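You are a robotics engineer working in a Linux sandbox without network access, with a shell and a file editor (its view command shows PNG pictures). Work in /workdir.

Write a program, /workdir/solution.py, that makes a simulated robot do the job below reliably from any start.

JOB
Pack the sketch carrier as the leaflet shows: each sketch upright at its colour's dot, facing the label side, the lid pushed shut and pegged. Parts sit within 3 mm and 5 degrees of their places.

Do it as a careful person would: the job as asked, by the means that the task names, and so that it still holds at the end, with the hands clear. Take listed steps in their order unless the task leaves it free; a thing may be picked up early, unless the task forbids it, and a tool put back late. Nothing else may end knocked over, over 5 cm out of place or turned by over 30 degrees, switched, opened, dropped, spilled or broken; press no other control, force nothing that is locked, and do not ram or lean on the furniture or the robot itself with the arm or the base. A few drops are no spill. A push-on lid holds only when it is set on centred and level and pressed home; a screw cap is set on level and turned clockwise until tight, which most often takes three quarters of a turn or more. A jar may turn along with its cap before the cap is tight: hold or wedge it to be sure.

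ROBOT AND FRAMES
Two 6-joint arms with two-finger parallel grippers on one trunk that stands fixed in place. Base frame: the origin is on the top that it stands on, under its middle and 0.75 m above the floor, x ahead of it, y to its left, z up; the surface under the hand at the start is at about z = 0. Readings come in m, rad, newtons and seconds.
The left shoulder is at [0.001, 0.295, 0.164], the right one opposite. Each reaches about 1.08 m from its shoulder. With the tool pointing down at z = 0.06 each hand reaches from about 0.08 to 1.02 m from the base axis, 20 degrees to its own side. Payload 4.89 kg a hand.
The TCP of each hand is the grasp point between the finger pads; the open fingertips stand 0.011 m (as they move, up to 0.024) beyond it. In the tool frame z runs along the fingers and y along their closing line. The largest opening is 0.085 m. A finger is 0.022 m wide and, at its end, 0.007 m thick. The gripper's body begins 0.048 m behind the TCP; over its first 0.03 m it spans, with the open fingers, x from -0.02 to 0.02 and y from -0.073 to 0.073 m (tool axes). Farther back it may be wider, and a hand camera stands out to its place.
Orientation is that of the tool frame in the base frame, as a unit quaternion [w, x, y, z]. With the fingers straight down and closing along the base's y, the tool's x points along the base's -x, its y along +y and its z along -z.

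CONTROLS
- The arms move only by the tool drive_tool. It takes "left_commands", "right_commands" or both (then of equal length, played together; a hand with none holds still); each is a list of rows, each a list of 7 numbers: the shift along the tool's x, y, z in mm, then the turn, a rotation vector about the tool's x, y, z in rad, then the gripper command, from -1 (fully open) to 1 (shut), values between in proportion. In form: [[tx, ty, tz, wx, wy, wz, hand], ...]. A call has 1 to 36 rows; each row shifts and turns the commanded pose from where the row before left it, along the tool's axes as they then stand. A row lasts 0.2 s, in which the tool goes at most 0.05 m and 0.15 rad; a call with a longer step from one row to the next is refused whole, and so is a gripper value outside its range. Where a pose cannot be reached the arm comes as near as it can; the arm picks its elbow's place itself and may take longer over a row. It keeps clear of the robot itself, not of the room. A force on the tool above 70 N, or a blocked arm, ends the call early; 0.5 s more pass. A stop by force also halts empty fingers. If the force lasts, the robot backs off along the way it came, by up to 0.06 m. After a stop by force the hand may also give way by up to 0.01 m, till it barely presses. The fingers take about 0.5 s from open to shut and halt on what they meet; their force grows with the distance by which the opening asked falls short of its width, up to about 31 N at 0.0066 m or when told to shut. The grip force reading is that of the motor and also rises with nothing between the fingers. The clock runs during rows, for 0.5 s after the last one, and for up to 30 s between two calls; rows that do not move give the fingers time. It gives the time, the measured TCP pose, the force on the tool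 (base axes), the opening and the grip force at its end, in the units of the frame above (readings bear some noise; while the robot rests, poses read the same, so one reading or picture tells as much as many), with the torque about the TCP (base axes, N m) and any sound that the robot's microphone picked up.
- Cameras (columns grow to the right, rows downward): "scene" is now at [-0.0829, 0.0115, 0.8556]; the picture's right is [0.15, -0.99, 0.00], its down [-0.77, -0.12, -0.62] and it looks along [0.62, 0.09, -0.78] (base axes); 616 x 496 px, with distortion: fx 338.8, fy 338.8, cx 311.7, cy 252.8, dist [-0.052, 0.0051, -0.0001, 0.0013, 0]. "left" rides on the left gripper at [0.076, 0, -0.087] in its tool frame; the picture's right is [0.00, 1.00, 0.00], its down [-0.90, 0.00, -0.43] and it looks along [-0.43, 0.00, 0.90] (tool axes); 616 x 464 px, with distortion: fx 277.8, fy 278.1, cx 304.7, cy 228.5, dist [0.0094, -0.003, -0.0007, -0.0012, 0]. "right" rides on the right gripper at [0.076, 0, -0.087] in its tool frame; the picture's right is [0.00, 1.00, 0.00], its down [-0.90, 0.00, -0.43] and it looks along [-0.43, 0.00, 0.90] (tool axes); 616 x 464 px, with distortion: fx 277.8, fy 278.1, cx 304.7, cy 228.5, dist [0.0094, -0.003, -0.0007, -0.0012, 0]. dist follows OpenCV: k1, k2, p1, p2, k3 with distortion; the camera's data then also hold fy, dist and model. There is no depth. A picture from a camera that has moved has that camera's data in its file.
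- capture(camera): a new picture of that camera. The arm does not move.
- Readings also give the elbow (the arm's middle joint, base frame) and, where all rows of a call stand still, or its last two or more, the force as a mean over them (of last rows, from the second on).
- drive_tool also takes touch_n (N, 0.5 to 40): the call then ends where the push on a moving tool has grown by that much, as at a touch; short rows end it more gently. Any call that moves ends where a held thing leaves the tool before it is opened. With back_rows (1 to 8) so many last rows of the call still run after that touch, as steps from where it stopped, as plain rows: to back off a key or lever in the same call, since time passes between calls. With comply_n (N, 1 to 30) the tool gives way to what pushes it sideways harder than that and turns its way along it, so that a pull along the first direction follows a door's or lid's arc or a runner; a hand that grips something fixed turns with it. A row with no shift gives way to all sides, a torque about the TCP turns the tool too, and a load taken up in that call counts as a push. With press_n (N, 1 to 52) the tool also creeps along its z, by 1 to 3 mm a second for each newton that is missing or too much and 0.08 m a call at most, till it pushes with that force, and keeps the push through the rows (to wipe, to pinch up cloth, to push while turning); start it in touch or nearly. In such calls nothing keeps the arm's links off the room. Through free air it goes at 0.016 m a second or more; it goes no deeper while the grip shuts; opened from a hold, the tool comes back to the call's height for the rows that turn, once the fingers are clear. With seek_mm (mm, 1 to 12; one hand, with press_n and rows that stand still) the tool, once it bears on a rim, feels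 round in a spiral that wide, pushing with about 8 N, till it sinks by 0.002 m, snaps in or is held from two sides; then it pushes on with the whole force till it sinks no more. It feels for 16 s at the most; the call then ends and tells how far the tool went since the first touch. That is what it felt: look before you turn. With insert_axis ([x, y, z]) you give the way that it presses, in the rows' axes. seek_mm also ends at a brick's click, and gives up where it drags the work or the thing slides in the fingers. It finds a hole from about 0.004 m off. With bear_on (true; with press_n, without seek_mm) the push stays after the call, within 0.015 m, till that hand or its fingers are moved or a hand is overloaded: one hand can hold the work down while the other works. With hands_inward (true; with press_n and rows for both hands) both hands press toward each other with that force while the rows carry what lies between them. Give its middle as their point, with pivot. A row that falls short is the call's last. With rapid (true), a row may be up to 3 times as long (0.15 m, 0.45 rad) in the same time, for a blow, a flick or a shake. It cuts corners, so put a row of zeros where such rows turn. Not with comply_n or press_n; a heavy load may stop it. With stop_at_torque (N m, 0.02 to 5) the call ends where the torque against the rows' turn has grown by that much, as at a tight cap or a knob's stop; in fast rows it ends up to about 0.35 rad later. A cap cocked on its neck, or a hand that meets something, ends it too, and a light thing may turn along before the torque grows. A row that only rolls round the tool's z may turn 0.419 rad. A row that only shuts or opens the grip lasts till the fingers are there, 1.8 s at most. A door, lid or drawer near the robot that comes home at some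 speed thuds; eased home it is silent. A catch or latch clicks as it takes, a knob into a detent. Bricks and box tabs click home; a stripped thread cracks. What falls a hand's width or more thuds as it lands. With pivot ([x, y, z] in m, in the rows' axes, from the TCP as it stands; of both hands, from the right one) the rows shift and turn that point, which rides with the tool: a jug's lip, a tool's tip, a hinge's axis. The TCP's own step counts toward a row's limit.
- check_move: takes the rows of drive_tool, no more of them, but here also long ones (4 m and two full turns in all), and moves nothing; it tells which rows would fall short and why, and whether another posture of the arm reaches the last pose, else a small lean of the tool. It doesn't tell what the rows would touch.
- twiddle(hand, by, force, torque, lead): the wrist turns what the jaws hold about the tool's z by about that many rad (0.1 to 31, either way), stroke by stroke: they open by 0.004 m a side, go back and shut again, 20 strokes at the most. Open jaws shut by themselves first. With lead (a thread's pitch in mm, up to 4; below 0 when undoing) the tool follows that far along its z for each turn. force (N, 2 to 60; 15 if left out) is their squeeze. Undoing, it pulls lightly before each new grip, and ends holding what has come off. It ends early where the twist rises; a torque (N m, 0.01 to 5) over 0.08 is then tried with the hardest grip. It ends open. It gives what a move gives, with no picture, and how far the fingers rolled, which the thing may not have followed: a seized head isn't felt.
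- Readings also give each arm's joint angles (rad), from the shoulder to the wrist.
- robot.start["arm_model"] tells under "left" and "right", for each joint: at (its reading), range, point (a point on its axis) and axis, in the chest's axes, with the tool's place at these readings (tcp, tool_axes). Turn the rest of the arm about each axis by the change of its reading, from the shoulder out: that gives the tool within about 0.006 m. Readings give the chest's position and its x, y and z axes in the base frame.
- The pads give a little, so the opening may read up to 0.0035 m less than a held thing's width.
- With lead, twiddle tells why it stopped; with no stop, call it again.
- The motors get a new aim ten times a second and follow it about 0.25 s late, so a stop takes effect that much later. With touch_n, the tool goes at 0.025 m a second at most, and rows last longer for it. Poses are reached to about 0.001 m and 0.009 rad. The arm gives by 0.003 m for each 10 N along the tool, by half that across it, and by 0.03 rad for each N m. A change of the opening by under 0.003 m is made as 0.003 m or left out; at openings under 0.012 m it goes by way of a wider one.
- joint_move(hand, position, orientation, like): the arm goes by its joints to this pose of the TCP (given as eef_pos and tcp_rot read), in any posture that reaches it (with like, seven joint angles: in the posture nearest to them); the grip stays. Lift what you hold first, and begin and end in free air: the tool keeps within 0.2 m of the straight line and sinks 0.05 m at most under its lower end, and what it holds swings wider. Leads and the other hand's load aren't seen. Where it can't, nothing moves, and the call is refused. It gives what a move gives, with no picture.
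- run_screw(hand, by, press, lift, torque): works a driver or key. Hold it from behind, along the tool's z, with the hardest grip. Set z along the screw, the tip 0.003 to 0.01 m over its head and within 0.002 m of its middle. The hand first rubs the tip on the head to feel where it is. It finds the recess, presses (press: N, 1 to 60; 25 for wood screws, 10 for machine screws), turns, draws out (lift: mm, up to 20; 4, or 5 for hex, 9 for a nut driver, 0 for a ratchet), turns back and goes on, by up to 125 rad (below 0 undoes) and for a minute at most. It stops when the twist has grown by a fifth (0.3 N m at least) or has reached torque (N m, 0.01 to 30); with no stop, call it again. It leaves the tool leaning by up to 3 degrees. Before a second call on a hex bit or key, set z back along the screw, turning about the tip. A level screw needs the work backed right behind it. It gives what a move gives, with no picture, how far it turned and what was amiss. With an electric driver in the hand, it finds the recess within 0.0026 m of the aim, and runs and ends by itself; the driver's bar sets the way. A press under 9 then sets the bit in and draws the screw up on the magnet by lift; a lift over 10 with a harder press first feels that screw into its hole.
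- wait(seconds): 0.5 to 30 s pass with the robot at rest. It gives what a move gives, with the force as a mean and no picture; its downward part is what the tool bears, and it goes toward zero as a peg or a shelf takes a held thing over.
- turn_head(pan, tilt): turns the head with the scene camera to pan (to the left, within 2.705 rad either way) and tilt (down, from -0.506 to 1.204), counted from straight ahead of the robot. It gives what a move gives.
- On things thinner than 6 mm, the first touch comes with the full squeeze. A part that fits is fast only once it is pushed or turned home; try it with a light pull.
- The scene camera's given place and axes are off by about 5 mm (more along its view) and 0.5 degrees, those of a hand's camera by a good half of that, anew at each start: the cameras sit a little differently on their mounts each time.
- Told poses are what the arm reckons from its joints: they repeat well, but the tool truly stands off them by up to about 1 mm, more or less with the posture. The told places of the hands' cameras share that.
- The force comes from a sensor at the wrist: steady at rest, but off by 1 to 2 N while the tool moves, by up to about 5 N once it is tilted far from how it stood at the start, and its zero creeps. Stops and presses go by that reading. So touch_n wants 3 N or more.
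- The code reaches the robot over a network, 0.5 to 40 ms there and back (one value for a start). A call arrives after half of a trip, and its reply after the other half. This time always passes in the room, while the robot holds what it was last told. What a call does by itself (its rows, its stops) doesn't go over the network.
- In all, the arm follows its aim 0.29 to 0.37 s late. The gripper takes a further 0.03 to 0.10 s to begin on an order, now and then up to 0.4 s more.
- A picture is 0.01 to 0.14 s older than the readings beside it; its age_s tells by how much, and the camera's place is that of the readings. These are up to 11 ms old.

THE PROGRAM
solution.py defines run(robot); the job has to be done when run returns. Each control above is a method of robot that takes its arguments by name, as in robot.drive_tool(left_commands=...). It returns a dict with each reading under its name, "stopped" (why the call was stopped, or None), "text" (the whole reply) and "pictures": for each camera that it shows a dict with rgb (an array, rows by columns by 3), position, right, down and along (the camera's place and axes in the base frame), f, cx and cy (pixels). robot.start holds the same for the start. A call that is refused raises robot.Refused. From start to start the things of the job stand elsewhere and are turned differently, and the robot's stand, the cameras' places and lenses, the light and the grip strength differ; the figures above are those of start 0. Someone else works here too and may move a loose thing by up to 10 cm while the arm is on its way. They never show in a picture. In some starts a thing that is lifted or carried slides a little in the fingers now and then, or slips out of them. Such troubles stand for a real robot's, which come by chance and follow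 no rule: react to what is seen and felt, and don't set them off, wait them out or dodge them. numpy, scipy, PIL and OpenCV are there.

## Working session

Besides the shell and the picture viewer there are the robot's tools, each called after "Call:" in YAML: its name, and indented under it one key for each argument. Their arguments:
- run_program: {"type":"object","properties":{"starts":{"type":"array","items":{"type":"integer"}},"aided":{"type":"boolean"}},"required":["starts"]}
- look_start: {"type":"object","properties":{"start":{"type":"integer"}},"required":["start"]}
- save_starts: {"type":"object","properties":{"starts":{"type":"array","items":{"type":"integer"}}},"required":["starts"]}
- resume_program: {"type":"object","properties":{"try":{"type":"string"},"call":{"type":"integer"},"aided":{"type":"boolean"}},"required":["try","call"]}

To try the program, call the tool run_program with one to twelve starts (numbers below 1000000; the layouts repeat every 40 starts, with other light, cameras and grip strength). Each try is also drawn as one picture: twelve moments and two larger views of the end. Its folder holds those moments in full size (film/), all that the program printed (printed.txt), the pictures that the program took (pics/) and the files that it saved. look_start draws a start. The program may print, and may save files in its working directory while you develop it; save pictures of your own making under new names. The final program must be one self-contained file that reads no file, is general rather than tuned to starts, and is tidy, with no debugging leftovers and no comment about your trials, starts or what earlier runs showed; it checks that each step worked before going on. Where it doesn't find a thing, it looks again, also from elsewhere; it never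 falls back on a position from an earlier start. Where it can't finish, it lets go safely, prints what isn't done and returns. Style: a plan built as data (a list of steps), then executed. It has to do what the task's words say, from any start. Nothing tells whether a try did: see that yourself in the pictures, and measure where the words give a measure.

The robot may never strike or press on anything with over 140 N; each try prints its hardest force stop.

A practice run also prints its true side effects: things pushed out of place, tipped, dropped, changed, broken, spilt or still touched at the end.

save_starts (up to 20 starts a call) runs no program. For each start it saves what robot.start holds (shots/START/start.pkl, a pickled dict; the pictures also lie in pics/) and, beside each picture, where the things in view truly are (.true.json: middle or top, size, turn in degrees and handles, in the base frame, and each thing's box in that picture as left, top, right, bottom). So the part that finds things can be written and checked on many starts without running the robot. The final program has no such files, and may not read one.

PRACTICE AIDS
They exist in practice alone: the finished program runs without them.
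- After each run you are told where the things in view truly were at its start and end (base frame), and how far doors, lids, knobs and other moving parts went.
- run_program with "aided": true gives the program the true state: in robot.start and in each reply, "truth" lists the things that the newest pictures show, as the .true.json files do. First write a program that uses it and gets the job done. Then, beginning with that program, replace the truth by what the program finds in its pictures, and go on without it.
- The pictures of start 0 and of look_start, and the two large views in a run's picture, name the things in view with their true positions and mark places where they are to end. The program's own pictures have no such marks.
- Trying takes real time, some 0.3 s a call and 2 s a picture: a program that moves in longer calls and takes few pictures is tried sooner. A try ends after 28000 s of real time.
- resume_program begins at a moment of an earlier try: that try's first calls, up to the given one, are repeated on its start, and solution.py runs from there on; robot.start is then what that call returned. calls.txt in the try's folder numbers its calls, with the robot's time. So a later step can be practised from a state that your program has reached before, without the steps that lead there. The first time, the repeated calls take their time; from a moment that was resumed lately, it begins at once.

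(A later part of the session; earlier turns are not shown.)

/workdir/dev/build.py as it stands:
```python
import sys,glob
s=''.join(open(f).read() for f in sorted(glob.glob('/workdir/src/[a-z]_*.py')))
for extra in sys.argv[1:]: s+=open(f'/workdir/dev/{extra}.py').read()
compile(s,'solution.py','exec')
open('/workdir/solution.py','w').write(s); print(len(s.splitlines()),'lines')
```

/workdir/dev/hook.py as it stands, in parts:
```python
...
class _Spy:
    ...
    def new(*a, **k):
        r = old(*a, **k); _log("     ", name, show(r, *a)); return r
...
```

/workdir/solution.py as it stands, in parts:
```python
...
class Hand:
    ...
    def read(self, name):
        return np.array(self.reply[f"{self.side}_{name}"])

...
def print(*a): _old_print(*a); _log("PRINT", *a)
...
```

```bash
cd /workdir; for r in runs/061_*; do echo "== $r"; grep "TURNS\|take_lid/take \|find_lid \|held_lid\|PRINT\|in_groove [\[N]\|locate_lid \[" $r/log.txt | cut -c1-150; done
```

```text
== runs/061_start12
      find_lid [584.6 195.3  35. ] y86.2 t0.0,0.0
TURNS (-12,) 86.15247255202605
  55.6 l shut_lid/take_lid/locate_lid [584.6 195.3 160. ] e[-0.1  0.6  0.3] r[-0.3 -0.  -0. ] F[ 0.4 -0.2  0.5] gap40.5  
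      find_lid [583.3 195.5  35. ] y85.7 t0.0,0.0
  61.0 l shut_lid/take_lid/take [583.3 195.5  40. ] e[-0.  -0.1  0.6] r[ 0.2 -0.  -0. ] F[0.6 0.2 0.3] gap18.0  
      held_lid d[2. 0. 0.]
      find_lid_in_groove [ -0.6  22.2 134.5] y-0.3 t0.0,0.0
PRINT The carrier is packed, shut and pegged.
== runs/061_start138
      find_lid [640.7 214.1  35. ] y-177.8 t0.0,0.0
TURNS (0, 6, -6, 12, -12) -177.76456944930348
  53.4 l shut_lid/take_lid/locate_lid [640.7 214.1 160. ] e[0.2 0.5 0.2] r[0.2 0.  0.1] F[-0.3  0.6 -0.1] gap39.7  
      find_lid [643.4 217.4  35. ] y-179.7 t0.0,0.0
  55.0 l shut_lid/take_lid/locate_lid [643.4 217.4 160. ] e[0.1 0.4 0.3] r[ 0.2  0.  -0.2] F[-0.1  0.3 -0.2] gap39.7  
      find_lid [643.3 217.5  35. ] y-179.7 t0.0,0.0
  59.7 l shut_lid/take_lid/take [643.3 217.5  40. ] e[ 0.4  0.5 -0.1] r[-0.3 -0.1 -0.1] F[0.5 0.9 0.9] gap17.9  
      held_lid d[-1.  0.  0.]
      find_lid_in_groove [ -0.3  22.4 134.5] y-0.5 t0.0,0.0
PRINT The carrier is packed, shut and pegged.
== runs/061_start2
      find_lid [588.8 203.5  35. ] y1.5 t0.0,0.0
TURNS (-12,) 1.4773361150248463
  51.2 l shut_lid/take_lid/locate_lid [588.8 203.5 160. ] e[ 0.  -0.9 -0.4] r[ 0.   0.2 -0. ] F[-0.3 -0.5  0.2] gap40.5  
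      find_lid [588.6 206.6  35. ] y0.2 t0.0,0.0
PRINT slide the lid shut: the fingers met something on their way in
TURNS (-12,) 1.4773361150248463
      find_lid_in_groove None
      find_lid_in_groove None
  68.7 l shut_lid/take_lid/locate_lid [588.8 203.5 160. ] e[-0.3 -0.1 -0.4] r[-0.2  0.1 -0.1] F[-0.2 -0.5  0.2] gap40.5  
      find_lid [567.3 226.9  35. ] y-0.4 t0.0,0.0
  70.8 l shut_lid/take_lid/locate_lid [567.3 226.9 160. ] e[-0.2  0.5  0.3] r[-0.3 -0.2  0.2] F[0.1 0.4 0.3] gap40.5  
      find_lid [567.2 227.5  35. ] y-0.9 t0.0,0.0
  75.4 l shut_lid/take_lid/take [567.2 227.5  40. ] e[ 0.1 -0.3  0.3] r[-0.  -0.1  0. ] F[-0.2 -0.8  1. ] gap17.9  
      held_lid d[1.6 0.  0. ]
      find_lid_in_groove [  0.2  22.6 134.5] y-0.2 t0.0,0.0
PRINT The carrier is packed, shut and pegged.
== runs/061_start3
      find_lid [636.2 204.5  35. ] y1.3 t0.0,0.0
TURNS (12,) 1.2710801116194836
  52.4 l shut_lid/take_lid/locate_lid [636.2 204.5 160. ] e[-0.   0.7 -0.4] r[ 0.1  0.  -0.3] F[-0.2 -0.1  0.4] gap40.3  
      find_lid [638.4 204.5  35. ] y0.3 t0.0,0.0
  57.2 l shut_lid/take_lid/take [638.4 204.5  40. ] e[ 0.1 -0.3 -0.1] r[ 0.1 -0.2  0.3] F[-0.3  0.   0.9] gap18.0  
      held_lid d[-0.4  0.   0. ]
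      find_lid_in_groove [  0.   22.5 134.5] y-0.3 t0.0,0.0
PRINT The carrier is packed, shut and pegged.
== runs/061_start58
      find_lid [642.2 210.4  35. ] y-178.3 t0.0,0.0
TURNS (0, 6, -6, 12, -12) -178.31783432814493
  52.4 l shut_lid/take_lid/locate_lid [642.2 210.4 160. ] e[ 0.3 -0.6 -0.1] r[-0.1 -0.1  0. ] F[0.9 0.  0. ] gap40.0  
      find_lid [643.7 215.8  35. ] y179.9 t0.0,0.0
  54.0 l shut_lid/take_lid/locate_lid [643.7 215.8 160. ] e[ 0.  -0.1 -0.3] r[-0.1 -0.1  0. ] F[ 0.3 -0.4 -0.3] gap40.0  
      find_lid [643.9 215.6  35. ] y-179.8 t0.0,0.0
  58.6 l shut_lid/take_lid/take [643.9 215.6  40. ] e[ 0.4 -0.1  0.2] r[-0.1 -0.1 -0.2] F[ 0.2 -0.3  0.7] gap0.0  
  60.0 l shut_lid/take_lid/take [643.9 215.6  40. ] e[ 0.4 -0.   0.1] r[-0.1 -0.1 -0.2] F[ 0.2 -0.1  0.4] gap40.0  
  61.2 l shut_lid/take_lid/take [643.9 215.6  65. ] e[ 0.2 -0.3 -0.3] r[-0.1 -0.1 -0.2] F[ 0.2  0.  -1.1] gap40.0  
PRINT slide the lid shut: the fingers missed it
TURNS (0, 6, -6, 12, -12) -178.31783432814493
      find_lid_in_groove None
      find_lid_in_groove None
  80.3 l shut_lid/take_lid/locate_lid [642.2 210.4 160. ] e[0.1 0.3 0.3] r[-0.1 -0.1 -0.1] F[0.9 0.2 0.5] gap40.0  
      find_lid [584.6 237.7  35. ] y-177.6 t0.0,0.0
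  82.8 l shut_lid/take_lid/locate_lid [584.6 237.7 160. ] e[ 0.4  0.2 -0.3] r[-0.1 -0.1 -0.1] F[0.6 0.1 0.7] gap40.0  
      find_lid [585.2 236.9  35. ] y-177.8 t0.0,0.0
  87.3 l shut_lid/take_lid/take [585.2 236.9  40. ] e[ 0.3 -0.1  0.5] r[ 0.  -0.1  0.1] F[0.7 0.2 1.3] gap17.9  
      held_lid d[-1.2 -0.   0. ]
      find_lid_in_groove [ -0.2  22.5 134.5] y-0.2 t0.0,0.0
PRINT The carrier is packed, shut and pegged.
== runs/061_start98
      find_lid [645.8 215.3  35. ] y-175.8 t0.0,0.0
TURNS (0, 6, -6, 12, -12) -175.8261232288821
  53.1 l shut_lid/take_lid/locate_lid [645.8 215.3 160. ] e[0.5 0.2 0.2] r[ 0.  0. -0.] F[-0.1 -0.2  0.6] gap40.6  
      find_lid [644.6 217.9  35. ] y-179.9 t0.0,0.0
  54.8 l shut_lid/take_lid/locate_lid [644.6 217.9 160. ] e[0.2 0.3 0.2] r[0.  0.  0.1] F[ 0.1 -0.3  0.4] gap40.6  
      find_lid [644.5 218.   35. ] y-179.8 t0.0,0.0
  59.5 l shut_lid/take_lid/take [644.5 218.   40. ] e[-0.2  0.1  0.5] r[ 0.  -0.2  0.2] F[0.2 0.1 2.5] gap17.9  
PRINT slide the lid shut: it slipped out of the left hand
TURNS (0, 6, -6, 12, -12) -175.8261232288821
      find_lid_in_groove None
      find_lid_in_groove None
  83.0 l shut_lid/take_lid/locate_lid [645.8 215.3 160. ] e[ 0.3  0.5 -0.1] r[-0.1 -0.1  0.2] F[ 0.3 -0.1  0.7] gap40.2  
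      find_lid [643.9 218.7  35. ] y-172.8 t0.0,0.0
  88.1 l shut_lid/take_lid/take [643.9 218.7  40. ] e[-0.3  0.2  0.4] r[ 0.  -0.2 -0. ] F[0.5 0.3 0.8] gap17.9  
      held_lid d[0.4 0.  0. ]
      find_lid_in_groove [ -0.2  22.8 134.5] y0.1 t0.0,0.0
PRINT The carrier is packed, shut and pegged.
```

```bash
cd /workdir && python3 dev/build.py && python3 dev/lint.py | tail -20; wc solution.py; grep -n "open(\|pickle\|truth\|hook" solution.py | head; python3 -c "import ast;ast.parse(open('solution.py').read());print('ok')"; diff <(cat dev/final_059.py) solution.py | head -150
```

```text
2151 lines
unused local genexpr .0
unused local genexpr .0
unused local genexpr .0
unused local drags yaw
unused local genexpr .0
unused local genexpr .0
unused local genexpr .0
unused local genexpr .0
unused local genexpr .0
unused local genexpr .0
unused local genexpr .0
unused local peg_holds job
unused local genexpr .0
unused local genexpr .0
unused local genexpr .0
unused local peg_seat tilt
unused local genexpr .0
unused local genexpr .0
unused local genexpr .0
unused local genexpr .0
  2151  12267 103420 solution.py
ok
774c774
<     return lid if share > 0.3 else None
---
>     return lid if share > 0.42 else None
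1784a1785
> LID_TURNS = (0, 6, -6, 12, -12)
1804a1806,1816
> def lid_holds(job, hand, lid):
>     """Poses on the lid from which the hand can take it and slide it in, each with the grip that it then has.
> 
>     Where the wrist's range ends, the fingers come down askew and turn the lid as they shut.
>     """
>     for askew, grip in itertools.product(LID_TURNS, lid_grips()):
>         hold = flat_pose(0, 0, askew) * grip
>         if hand.reaches((lid * hold).raised(0.12), lid * hold, *(job.carrier * lid_at(front, 0.1) * grip for front in (0.095, -0.07))):
>             yield hold, grip
> 
> 
1806c1818
<     """The lid's pose and the grip for it; the hand ends right above that grip."""
---
>     """A grasp on the lid and the grip that it gives; the hand ends right above it."""
1808d1819
<         job.use(hand)
1810,1811c1821,1822
<             grips = [grip for grip in lid_grips() if hand.reaches((lid * grip).raised(0.12), lid * grip, job.carrier * lid_at(DOT_Y, 0.1) * grip)]
<             if not grips:
---
>             hold, grip = next(lid_holds(job, job.use(hand), lid), (None, None))
>             if hold is None:
1813c1824
<             before, lid = lid, find_lid(hand.look_from((lid * grips[0]).raised(0.12), opening=0.04), job.on_carrier)
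---
>             before, lid = lid, find_lid(hand.look_from((lid * hold).raised(0.12), lid * hold, opening=0.04), job.on_carrier)
1816,1817c1827,1828
<             if np.linalg.norm(lid.origin - before.origin) < 0.008 and abs(wrapped(lid.yaw - before.yaw)) < 10:
<                 return lid, grips[0]
---
>             if np.linalg.norm(lid.origin - before.origin) < 0.008 and abs(wrapped(lid.yaw - before.yaw)) < 10 and hand.can_follow(lid * hold):
>                 return lid * hold, grip
1867,1868c1878,1879
<     lid, grip = locate_lid(job, hand)
<     hand.take(lid * grip, 2 * HANDLE_HALF[1])
---
>     grasp, grip = locate_lid(job, hand)
>     hand.take(grasp, 2 * HANDLE_HALF[1])
```

Call:
run_program:
  starts: [129,130,131,132,133,134,135,136,137,139]

```text
start 129: the program ran to its end; ended at 400 s after 296 calls; force stops 0; side effects: none; picture: runs/062_start129/film.png
truly, at the start (base frame, m): pink sea sketch middle [0.611, -0.27, 0.056], turned 90.0 degrees; yellow sea sketch middle [0.501, 0.305, 0.056], turned 90.0 degrees; blue sea sketch middle [0.501, -0.27, 0.056], turned 90.0 degrees; green sea sketch middle [0.611, 0.305, 0.056], turned 90.0 degrees; orange sea sketch middle [0.721, -0.27, 0.056], turned 90.0 degrees; purple sea sketch middle [0.721, 0.305, 0.056], turned 90.0 degrees; sliding lid middle [0.688, 0.136, 0.023], turned 90.0 degrees; locking peg middle [0.681, -0.148, 0.027], turned 28.0 degrees; sketch carrier middle [0.565, -0.044, 0.065], turned 90.0 degrees; sketch carrier work board middle [0.6, 0.0, 0.015], turned 90.0 degrees; sketch carrier leaflet middle [0.303, 0.004, 0.133], turned 92.0 degrees
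truly, at the end (base frame, m): pink sea sketch middle [0.617, -0.057, 0.062], turned 91.0 degrees; yellow sea sketch middle [0.598, -0.057, 0.062], turned 91.0 degrees; blue sea sketch middle [0.577, -0.057, 0.062], turned 91.0 degrees; green sea sketch middle [0.557, -0.058, 0.062], turned 91.0 degrees; orange sea sketch middle [0.538, -0.057, 0.062], turned 91.0 degrees; purple sea sketch middle [0.517, -0.058, 0.062], turned 91.0 degrees; sliding lid middle [0.567, -0.048, 0.122], turned 91.0 degrees; locking peg middle [0.566, 0.015, 0.113], turned 165.0 degrees
The carrier is packed, shut and pegged.

start 130: the program ran to its end; ended at 381 s after 296 calls; force stops 0; side effects: none; picture: runs/062_start130/film.png
truly, at the start (base frame, m): pink sea sketch middle [0.611, -0.22, 0.056], turned 90.0 degrees; yellow sea sketch middle [0.501, 0.355, 0.056], turned 90.0 degrees; blue sea sketch middle [0.501, -0.22, 0.056], turned 90.0 degrees; green sea sketch middle [0.611, 0.355, 0.056], turned 90.0 degrees; orange sea sketch middle [0.721, -0.22, 0.056], turned 90.0 degrees; purple sea sketch middle [0.721, 0.355, 0.056], turned 90.0 degrees; sliding lid middle [0.733, 0.111, 0.023], turned -90.0 degrees; locking peg middle [0.705, -0.026, 0.027], turned -162.0 degrees; sketch carrier middle [0.565, 0.006, 0.065], turned 90.0 degrees; sketch carrier work board middle [0.6, 0.05, 0.015], turned 90.0 degrees; sketch carrier leaflet middle [0.289, 0.025, 0.133], turned 92.0 degrees
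truly, at the end (base frame, m): pink sea sketch middle [0.618, -0.005, 0.062], turned 92.0 degrees; yellow sea sketch middle [0.598, -0.007, 0.062], turned 92.0 degrees; blue sea sketch middle [0.578, -0.008, 0.062], turned 92.0 degrees; green sea sketch middle [0.558, -0.008, 0.062], turned 92.0 degrees; orange sea sketch middle [0.538, -0.008, 0.062], turned 92.0 degrees; purple sea sketch middle [0.518, -0.01, 0.062], turned 92.0 degrees; sliding lid middle [0.568, 0.002, 0.122], turned 92.0 degrees; sketch carrier leaflet middle [0.289, 0.025, 0.133], turned 92.0 degrees
The carrier is packed, shut and pegged.

start 131: the program ran to its end; ended at 400 s after 311 calls; force stops 0; side effects: none; picture: runs/062_start131/film.png
truly, at the start (base frame, m): pink sea sketch middle [0.561, -0.32, 0.056], turned 90.0 degrees; yellow sea sketch middle [0.451, 0.255, 0.056], turned 90.0 degrees; blue sea sketch middle [0.451, -0.32, 0.056], turned 90.0 degrees; green sea sketch middle [0.561, 0.255, 0.056], turned 90.0 degrees; orange sea sketch middle [0.671, -0.32, 0.056], turned 90.0 degrees; purple sea sketch middle [0.671, 0.255, 0.056], turned 90.0 degrees; sliding lid middle [0.638, 0.086, 0.023], turned 90.0 degrees; locking peg middle [0.729, -0.186, 0.016], turned -134.0 degrees; sketch carrier leaflet middle [0.214, -0.071, 0.133], turned 81.0 degrees; sketch carrier middle [0.515, -0.094, 0.065], turned 90.0 degrees; sketch carrier work board middle [0.55, -0.05, 0.015], turned 90.0 degrees
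truly, at the end (base frame, m): pink sea sketch middle [0.573, -0.107, 0.062], turned 92.0 degrees; yellow sea sketch middle [0.553, -0.107, 0.062], turned 92.0 degrees; blue sea sketch middle [0.533, -0.108, 0.062], turned 92.0 degrees; green sea sketch middle [0.513, -0.108, 0.062], turned 92.0 degrees; orange sea sketch middle [0.493, -0.109, 0.062], turned 92.0 degrees; purple sea sketch middle [0.473, -0.11, 0.062], turned 92.0 degrees; sliding lid middle [0.523, -0.098, 0.122], turned 92.0 degrees; locking peg middle [0.52, -0.035, 0.113], turned -179.0 degrees; sketch carrier leaflet middle [0.241, -0.052, 0.133], turned 85.0 degrees; sketch carrier middle [0.523, -0.102, 0.065], turned 92.0 degrees
The carrier is packed, shut and pegged.

start 132: the program ran to its end; ended at 380 s after 296 calls; force stops 0; side effects: none; picture: runs/062_start132/film.png
truly, at the start (base frame, m): pink sea sketch middle [0.561, -0.22, 0.056], turned 90.0 degrees; yellow sea sketch middle [0.451, 0.355, 0.056], turned 90.0 degrees; blue sea sketch middle [0.451, -0.22, 0.056], turned 90.0 degrees; green sea sketch middle [0.561, 0.355, 0.056], turned 90.0 degrees; orange sea sketch middle [0.671, -0.22, 0.056], turned 90.0 degrees; purple sea sketch middle [0.671, 0.355, 0.056], turned 90.0 degrees; sliding lid middle [0.604, 0.195, 0.023], turned 176.0 degrees; locking peg middle [0.687, -0.084, 0.027], turned 171.0 degrees; sketch carrier middle [0.515, 0.006, 0.065], turned 90.0 degrees; sketch carrier work board middle [0.55, 0.05, 0.015], turned 90.0 degrees; sketch carrier leaflet middle [0.226, 0.073, 0.133], turned 82.0 degrees
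truly, at the end (base frame, m): pink sea sketch middle [0.568, -0.008, 0.062], turned 91.0 degrees; yellow sea sketch middle [0.548, -0.008, 0.062], turned 91.0 degrees; blue sea sketch middle [0.528, -0.01, 0.062], turned 91.0 degrees; green sea sketch middle [0.509, -0.01, 0.062], turned 91.0 degrees; orange sea sketch middle [0.488, -0.009, 0.062], turned 91.0 degrees; purple sea sketch middle [0.468, -0.009, 0.062], turned 90.0 degrees; sliding lid middle [0.519, 0.0, 0.122], turned 91.0 degrees; locking peg middle [0.519, 0.063, 0.113], turned 126.0 degrees; sketch carrier leaflet middle [0.226, 0.073, 0.133], turned 82.0 degrees
The carrier is packed, shut and pegged.

start 133: the program ran to its end; ended at 398 s after 300 calls; force stops 0; side effects: none; picture: runs/062_start133/film.png
truly, at the start (base frame, m): pink sea sketch middle [0.611, -0.17, 0.056], turned 90.0 degrees; yellow sea sketch middle [0.501, 0.405, 0.056], turned 90.0 degrees; blue sea sketch middle [0.501, -0.17, 0.056], turned 90.0 degrees; green sea sketch middle [0.611, 0.405, 0.056], turned 90.0 degrees; orange sea sketch middle [0.721, -0.17, 0.056], turned 90.0 degrees; purple sea sketch middle [0.721, 0.405, 0.056], turned 90.0 degrees; sliding lid middle [0.692, 0.25, 0.023], turned 176.0 degrees; locking peg middle [0.694, -0.076, 0.027], turned -45.0 degrees; sketch carrier middle [0.565, 0.056, 0.065], turned 90.0 degrees; sketch carrier work board middle [0.6, 0.1, 0.015], turned 90.0 degrees; sketch carrier leaflet middle [0.307, -0.025, 0.133], turned 90.0 degrees
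truly, at the end (base frame, m): pink sea sketch middle [0.625, 0.044, 0.062], turned 92.0 degrees; yellow sea sketch middle [0.604, 0.044, 0.062], turned 92.0 degrees; blue sea sketch middle [0.585, 0.044, 0.062], turned 92.0 degrees; green sea sketch middle [0.564, 0.043, 0.062], turned 92.0 degrees; orange sea sketch middle [0.544, 0.042, 0.062], turned 92.0 degrees; purple sea sketch middle [0.525, 0.042, 0.062], turned 92.0 degrees; sliding lid middle [0.575, 0.053, 0.122], turned 92.0 degrees; locking peg middle [0.573, 0.116, 0.113], turned -45.0 degrees; sketch carrier leaflet middle [0.307, -0.025, 0.133], turned 90.0 degrees
The carrier is packed, shut and pegged.

start 134: the program ran to its end; ended at 382 s after 296 calls; force stops 0; side effects: none; picture: runs/062_start134/film.png
truly, at the start (base frame, m): pink sea sketch middle [0.561, -0.22, 0.056], turned 90.0 degrees; yellow sea sketch middle [0.451, 0.355, 0.056], turned 90.0 degrees; blue sea sketch middle [0.451, -0.22, 0.056], turned 90.0 degrees; green sea sketch middle [0.561, 0.355, 0.056], turned 90.0 degrees; orange sea sketch middle [0.671, -0.22, 0.056], turned 90.0 degrees; purple sea sketch middle [0.671, 0.355, 0.056], turned 90.0 degrees; sliding lid middle [0.588, 0.194, 0.023], turned -4.0 degrees; locking peg middle [0.709, -0.101, 0.027], turned -22.0 degrees; sketch carrier middle [0.515, 0.006, 0.065], turned 90.0 degrees; sketch carrier work board middle [0.55, 0.05, 0.015], turned 90.0 degrees; sketch carrier leaflet middle [0.224, 0.086, 0.133], turned 96.0 degrees
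truly, at the end (base frame, m): pink sea sketch middle [0.57, -0.008, 0.062], turned 90.0 degrees; yellow sea sketch middle [0.549, -0.007, 0.062], turned 90.0 degrees; blue sea sketch middle [0.53, -0.008, 0.062], turned 90.0 degrees; green sea sketch middle [0.509, -0.007, 0.062], turned 90.0 degrees; orange sea sketch middle [0.489, -0.009, 0.062], turned 90.0 degrees; purple sea sketch middle [0.469, -0.008, 0.062], turned 90.0 degrees; sliding lid middle [0.519, 0.001, 0.122], turned 90.0 degrees; locking peg middle [0.52, 0.064, 0.113], turned -21.0 degrees; sketch carrier leaflet middle [0.24, 0.088, 0.133], turned 92.0 degrees
The carrier is packed, shut and pegged.

start 135: the program ran to its end; ended at 393 s after 296 calls; force stops 0; side effects: none; picture: runs/062_start135/film.png
truly, at the start (base frame, m): pink sea sketch middle [0.561, -0.22, 0.056], turned 90.0 degrees; yellow sea sketch middle [0.451, 0.355, 0.056], turned 90.0 degrees; blue sea sketch middle [0.451, -0.22, 0.056], turned 90.0 degrees; green sea sketch middle [0.561, 0.355, 0.056], turned 90.0 degrees; orange sea sketch middle [0.671, -0.22, 0.056], turned 90.0 degrees; purple sea sketch middle [0.671, 0.355, 0.056], turned 90.0 degrees; sliding lid middle [0.638, 0.186, 0.023], turned 90.0 degrees; locking peg middle [0.726, -0.107, 0.016], turned 166.0 degrees; sketch carrier middle [0.515, 0.006, 0.065], turned 90.0 degrees; sketch carrier work board middle [0.55, 0.05, 0.015], turned 90.0 degrees; sketch carrier leaflet middle [0.224, 0.03, 0.133], turned 81.0 degrees
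truly, at the end (base frame, m): pink sea sketch middle [0.572, -0.008, 0.062], turned 92.0 degrees; yellow sea sketch middle [0.553, -0.007, 0.062], turned 92.0 degrees; blue sea sketch middle [0.532, -0.008, 0.062], turned 92.0 degrees; green sea sketch middle [0.512, -0.009, 0.062], turned 92.0 degrees; orange sea sketch middle [0.492, -0.009, 0.062], turned 92.0 degrees; purple sea sketch middle [0.473, -0.01, 0.062], turned 92.0 degrees; sliding lid middle [0.522, 0.001, 0.122], turned 92.0 degrees; locking peg middle [0.521, 0.064, 0.113], turned 166.0 degrees; sketch carrier leaflet middle [0.224, 0.03, 0.133], turned 81.0 degrees
The carrier is packed, shut and pegged.

start 136: the program ran to its end; ended at 420 s after 319 calls; force stops 0; side effects: none; picture: runs/062_start136/film.png
truly, at the start (base frame, m): pink sea sketch middle [0.511, -0.27, 0.056], turned 90.0 degrees; yellow sea sketch middle [0.401, 0.305, 0.056], turned 90.0 degrees; blue sea sketch middle [0.401, -0.27, 0.056], turned 90.0 degrees; green sea sketch middle [0.511, 0.305, 0.056], turned 90.0 degrees; orange sea sketch middle [0.621, -0.27, 0.056], turned 90.0 degrees; purple sea sketch middle [0.621, 0.305, 0.056], turned 90.0 degrees; sliding lid middle [0.557, 0.131, 0.023], turned 100.0 degrees; locking peg middle [0.619, -0.182, 0.027], turned -179.0 degrees; sketch carrier middle [0.465, -0.044, 0.065], turned 90.0 degrees; sketch carrier work board middle [0.5, 0.0, 0.015], turned 90.0 degrees; sketch carrier leaflet middle [0.19, 0.09, 0.133], turned 92.0 degrees
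truly, at the end (base frame, m): pink sea sketch middle [0.522, -0.057, 0.062], turned 91.0 degrees; yellow sea sketch middle [0.502, -0.057, 0.062], turned 91.0 degrees; blue sea sketch middle [0.482, -0.057, 0.062], turned 91.0 degrees; green sea sketch middle [0.463, -0.056, 0.062], turned 91.0 degrees; orange sea sketch middle [0.442, -0.058, 0.062], turned 91.0 degrees; purple sea sketch middle [0.422, -0.058, 0.062], turned 91.0 degrees; sliding lid middle [0.472, -0.048, 0.122], turned 91.0 degrees; locking peg middle [0.471, 0.016, 0.113], turned -179.0 degrees; sketch carrier leaflet middle [0.204, 0.092, 0.133], turned 89.0 degrees
slide the lid shut: the fingers missed it
The carrier is packed, shut and pegged.

start 137: the program ran to its end; ended at 399 s after 296 calls; force stops 0; side effects: none; picture: runs/062_start137/film.png
truly, at the start (base frame, m): pink sea sketch middle [0.561, -0.22, 0.056], turned 90.0 degrees; yellow sea sketch middle [0.451, 0.355, 0.056], turned 90.0 degrees; blue sea sketch middle [0.451, -0.22, 0.056], turned 90.0 degrees; green sea sketch middle [0.561, 0.355, 0.056], turned 90.0 degrees; orange sea sketch middle [0.671, -0.22, 0.056], turned 90.0 degrees; purple sea sketch middle [0.671, 0.355, 0.056], turned 90.0 degrees; sliding lid middle [0.638, 0.186, 0.023], turned 90.0 degrees; locking peg middle [0.71, -0.091, 0.027], turned -37.0 degrees; sketch carrier middle [0.515, 0.006, 0.065], turned 90.0 degrees; sketch carrier leaflet middle [0.243, 0.146, 0.133], turned 95.0 degrees; sketch carrier work board middle [0.55, 0.05, 0.015], turned 90.0 degrees
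truly, at the end (base frame, m): pink sea sketch middle [0.568, -0.006, 0.062], turned 90.0 degrees; yellow sea sketch middle [0.548, -0.007, 0.062], turned 90.0 degrees; blue sea sketch middle [0.529, -0.007, 0.062], turned 90.0 degrees; green sea sketch middle [0.508, -0.007, 0.062], turned 90.0 degrees; orange sea sketch middle [0.488, -0.007, 0.062], turned 90.0 degrees; purple sea sketch middle [0.468, -0.007, 0.062], turned 90.0 degrees; sliding lid middle [0.519, 0.003, 0.122], turned 90.0 degrees; locking peg middle [0.519, 0.066, 0.113], turned -36.0 degrees; sketch carrier leaflet middle [0.246, 0.146, 0.133], turned 95.0 degrees
The carrier is packed, shut and pegged.

start 139: the program ran to its end; ended at 379 s after 296 calls; force stops 0; side effects: none; picture: runs/062_start139/film.png
truly, at the start (base frame, m): pink sea sketch middle [0.561, -0.22, 0.056], turned 90.0 degrees; yellow sea sketch middle [0.451, 0.355, 0.056], turned 90.0 degrees; blue sea sketch middle [0.451, -0.22, 0.056], turned 90.0 degrees; green sea sketch middle [0.561, 0.355, 0.056], turned 90.0 degrees; orange sea sketch middle [0.671, -0.22, 0.056], turned 90.0 degrees; purple sea sketch middle [0.671, 0.355, 0.056], turned 90.0 degrees; sliding lid middle [0.638, 0.186, 0.023], turned 90.0 degrees; locking peg middle [0.64, -0.023, 0.027], turned -2.0 degrees; sketch carrier middle [0.515, 0.006, 0.065], turned 90.0 degrees; sketch carrier leaflet middle [0.247, -0.001, 0.133], turned 85.0 degrees; sketch carrier work board middle [0.55, 0.05, 0.015], turned 90.0 degrees
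truly, at the end (base frame, m): pink sea sketch middle [0.574, -0.008, 0.062], turned 91.0 degrees; yellow sea sketch middle [0.554, -0.007, 0.062], turned 91.0 degrees; blue sea sketch middle [0.534, -0.008, 0.062], turned 91.0 degrees; green sea sketch middle [0.514, -0.008, 0.062], turned 91.0 degrees; orange sea sketch middle [0.494, -0.009, 0.062], turned 91.0 degrees; purple sea sketch middle [0.474, -0.01, 0.062], turned 91.0 degrees; sliding lid middle [0.524, 0.001, 0.122], turned 91.0 degrees
The carrier is packed, shut and pegged.
```

```bash
cd /workdir && for s in 130 139; do ls runs/062_start$s/pics/*.png | tail -4; ls runs/062_start$s/film | tail -4; cat runs/062_start$s/printed.txt; done; cp solution.py dev/final_062.py; python3 dev/build.py; cmp solution.py dev/final_062.py && echo same
```

```text
runs/062_start130/pics/308_right.png
runs/062_start130/pics/313_right.png
runs/062_start130/pics/320_right.png
runs/062_start130/pics/331_right.png
08_206s.png
09_248s.png
10_313s.png
11_381s.png
The carrier is packed, shut and pegged.
runs/062_start139/pics/308_right.png
runs/062_start139/pics/313_right.png
runs/062_start139/pics/320_right.png
runs/062_start139/pics/331_right.png
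08_205s.png
09_247s.png
10_308s.png
11_379s.png
The carrier is packed, shut and pegged.
2151 lines
same
```

View /workdir/runs/062_start130/film.png

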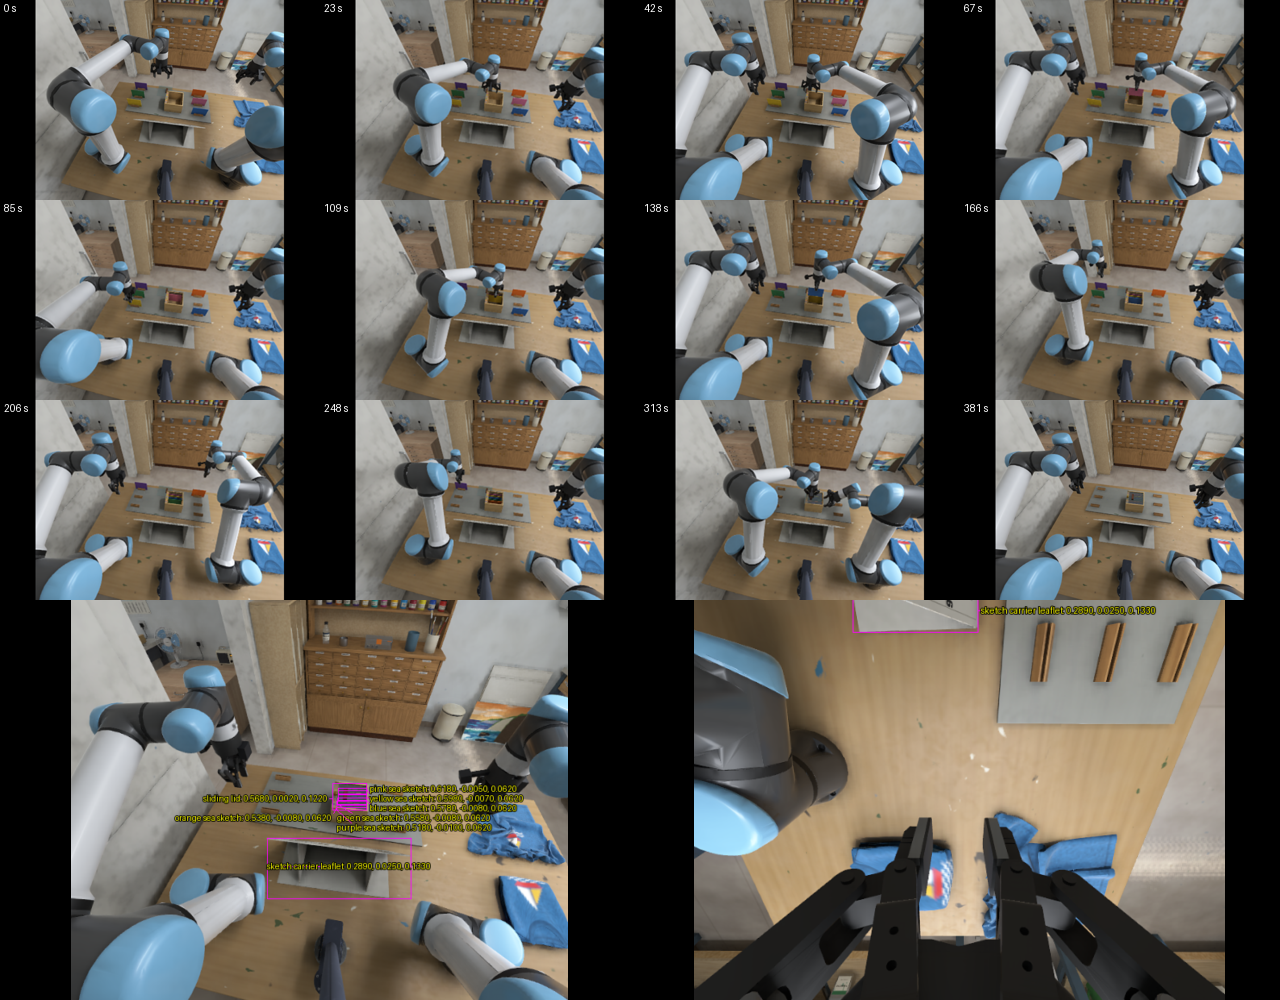

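View /workdir/runs/062_start139/film.png

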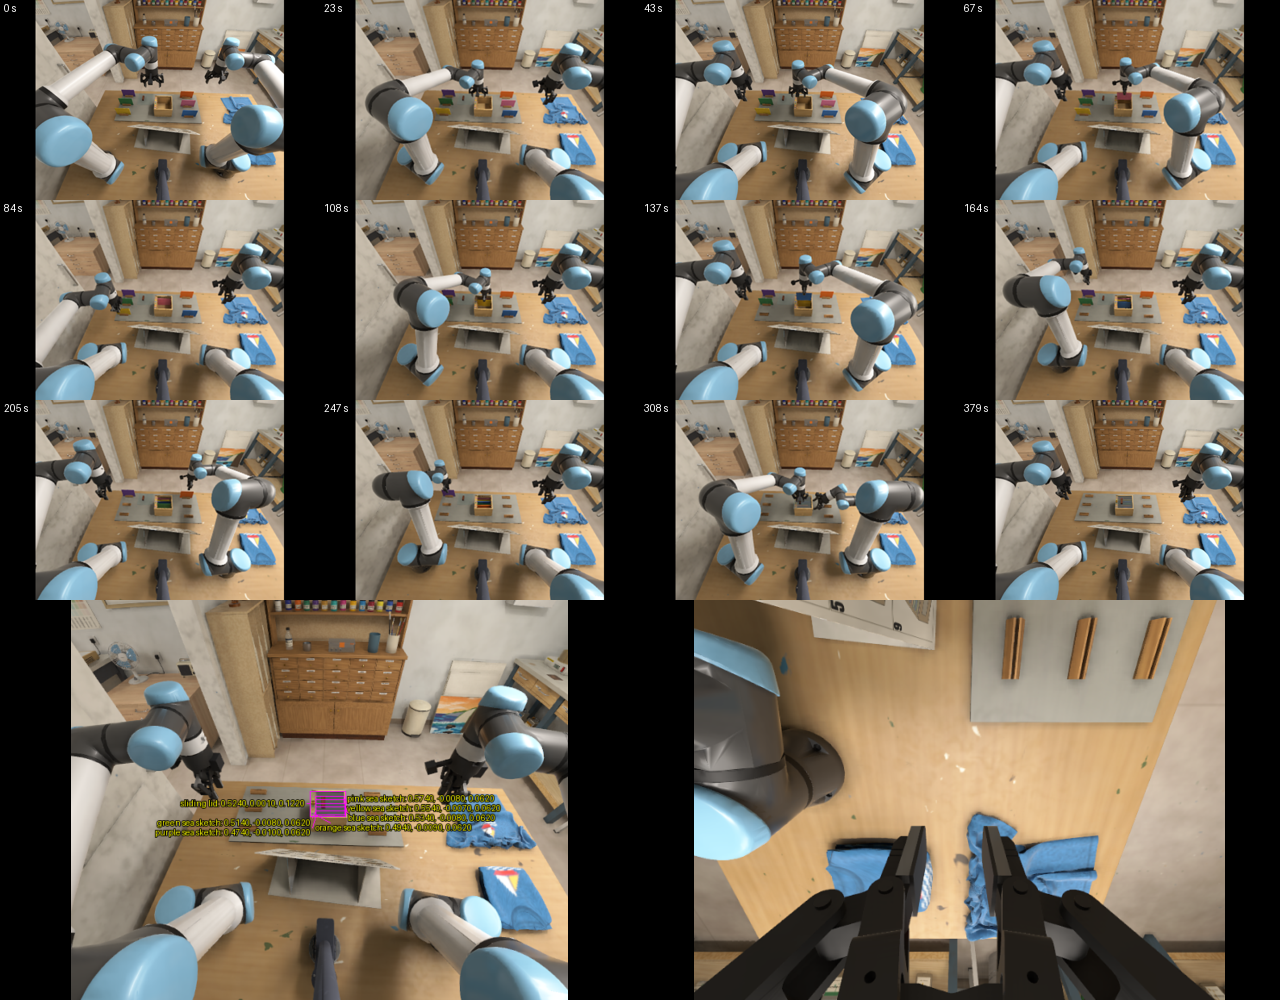

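```bash
cd /workdir && python3 - <<'E'
from PIL import Image, ImageDraw
import glob
ims=[]
for s in (129,130,139):
    f=sorted(glob.glob(f'runs/062_start{s}/pics/*.png'))[-1]
    im=Image.open(f).convert('RGB')
    ImageDraw.Draw(im).text((5,5),f,fill=(255,255,0))
    ims.append(im)
m=Image.new('RGB',(616*3,464))
for i,im in enumerate(ims): m.paste(im,(616*i,0))
m.save('dev/peg_end.png')
E
```

```text
(no output)
```

View /workdir/dev/peg_end.png

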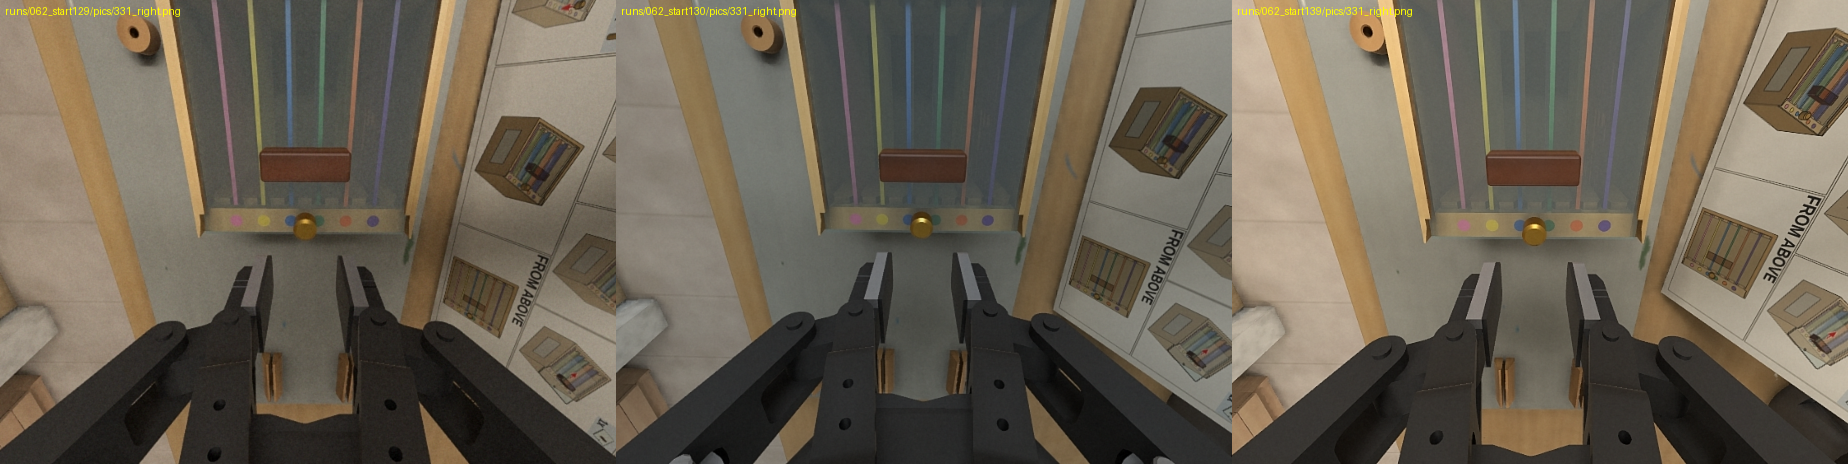

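```bash
cd /workdir && diff <(ls runs/062_start136/pics/*.png | xargs -n1 basename) <(ls runs/062_start129/pics/*.png | xargs -n1 basename) | head -5; ls runs/062_start136/pics/*.png | xargs -n1 basename | tail -22 | tr '\n' ' '; echo; ls runs/062_start129/pics/*.png | xargs -n1 basename | tail -18 | tr '\n' ' '; python3 - <<'E'
from PIL import Image, ImageDraw
import glob,os
fs=sorted(glob.glob('runs/062_start136/pics/*.png'))[-18:-6]
m=Image.new('RGB',(410*4,310*3))
for i,f in enumerate(fs):
    im=Image.open(f).convert('RGB').resize((410,310))
    ImageDraw.Draw(im).text((5,5),os.path.basename(f),fill=(255,255,0))
    m.paste(im,(410*(i%4),310*(i//4)))
m.save('dev/lid136.png')
E
```

```text
28c28
< 123_right.png
---
> 124_right.png
39,40c39,40
195_right.png 198_right.png 208_right.png 222_right.png 223_scene.png 230_left.png 233_left.png 243_left.png 256_left.png 261_left.png 274_left.png 277_left.png 281_left.png 285_left.png 299_left.png 316_left.png 324_right.png 328_right.png 332_right.png 337_right.png 344_right.png 355_right.png 
195_right.png 199_right.png 209_right.png 222_right.png 223_scene.png 230_left.png 233_left.png 243_left.png 256_left.png 261_left.png 275_left.png 292_left.png 300_right.png 304_right.png 308_right.png 312_right.png 320_right.png 331_right.png 
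```

View /workdir/dev/lid136.png

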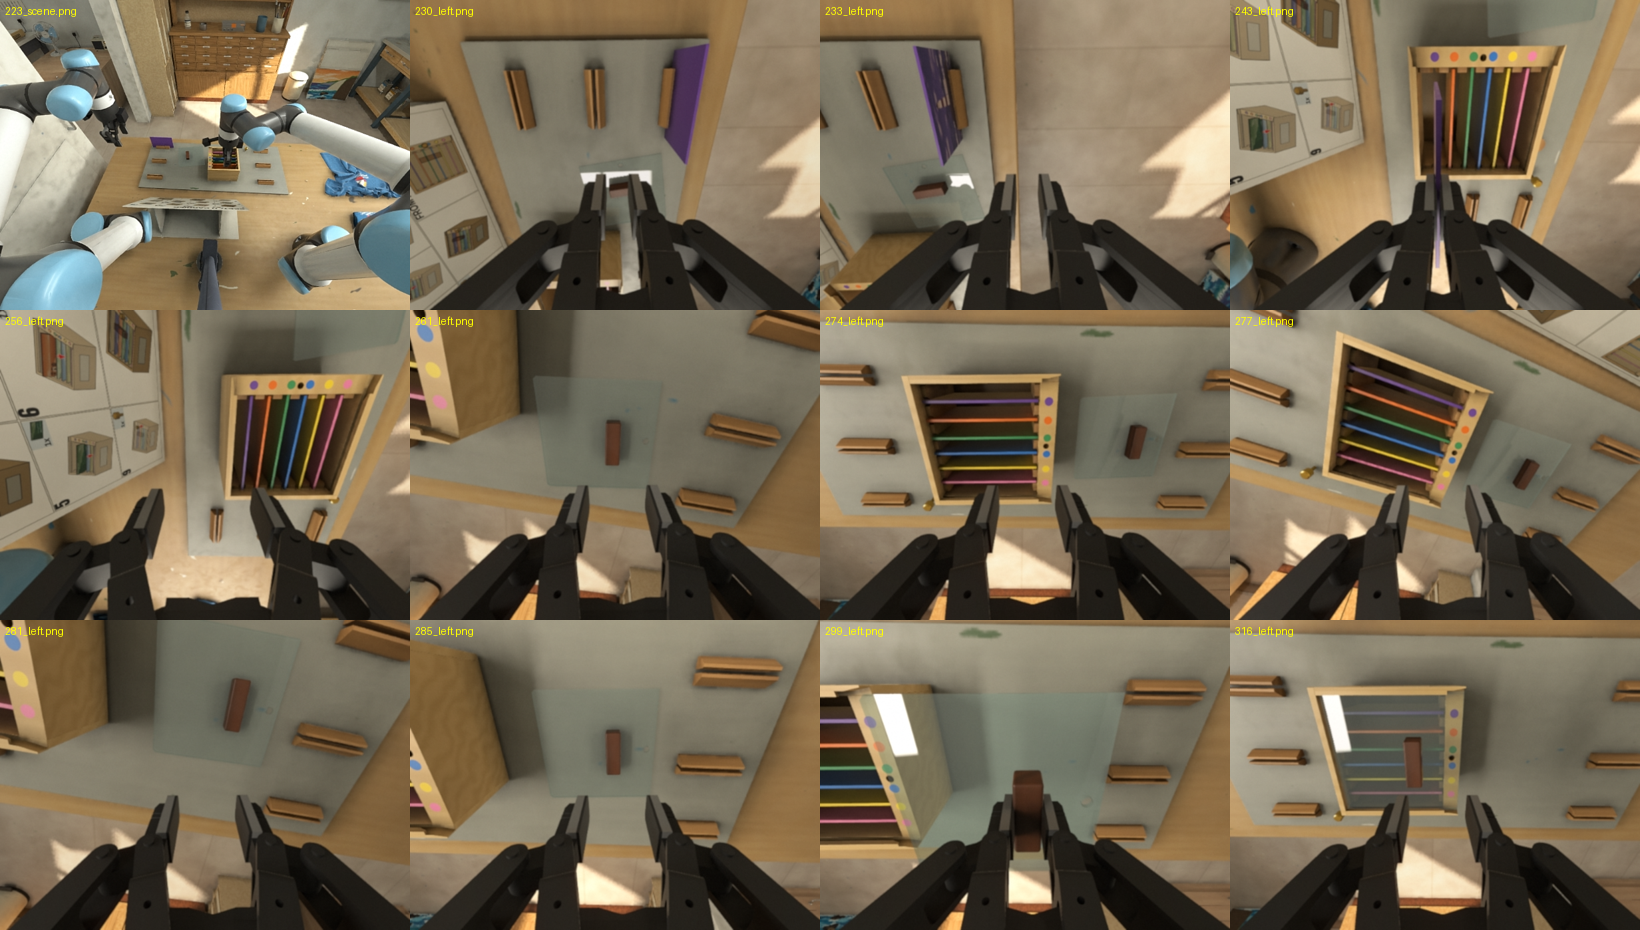

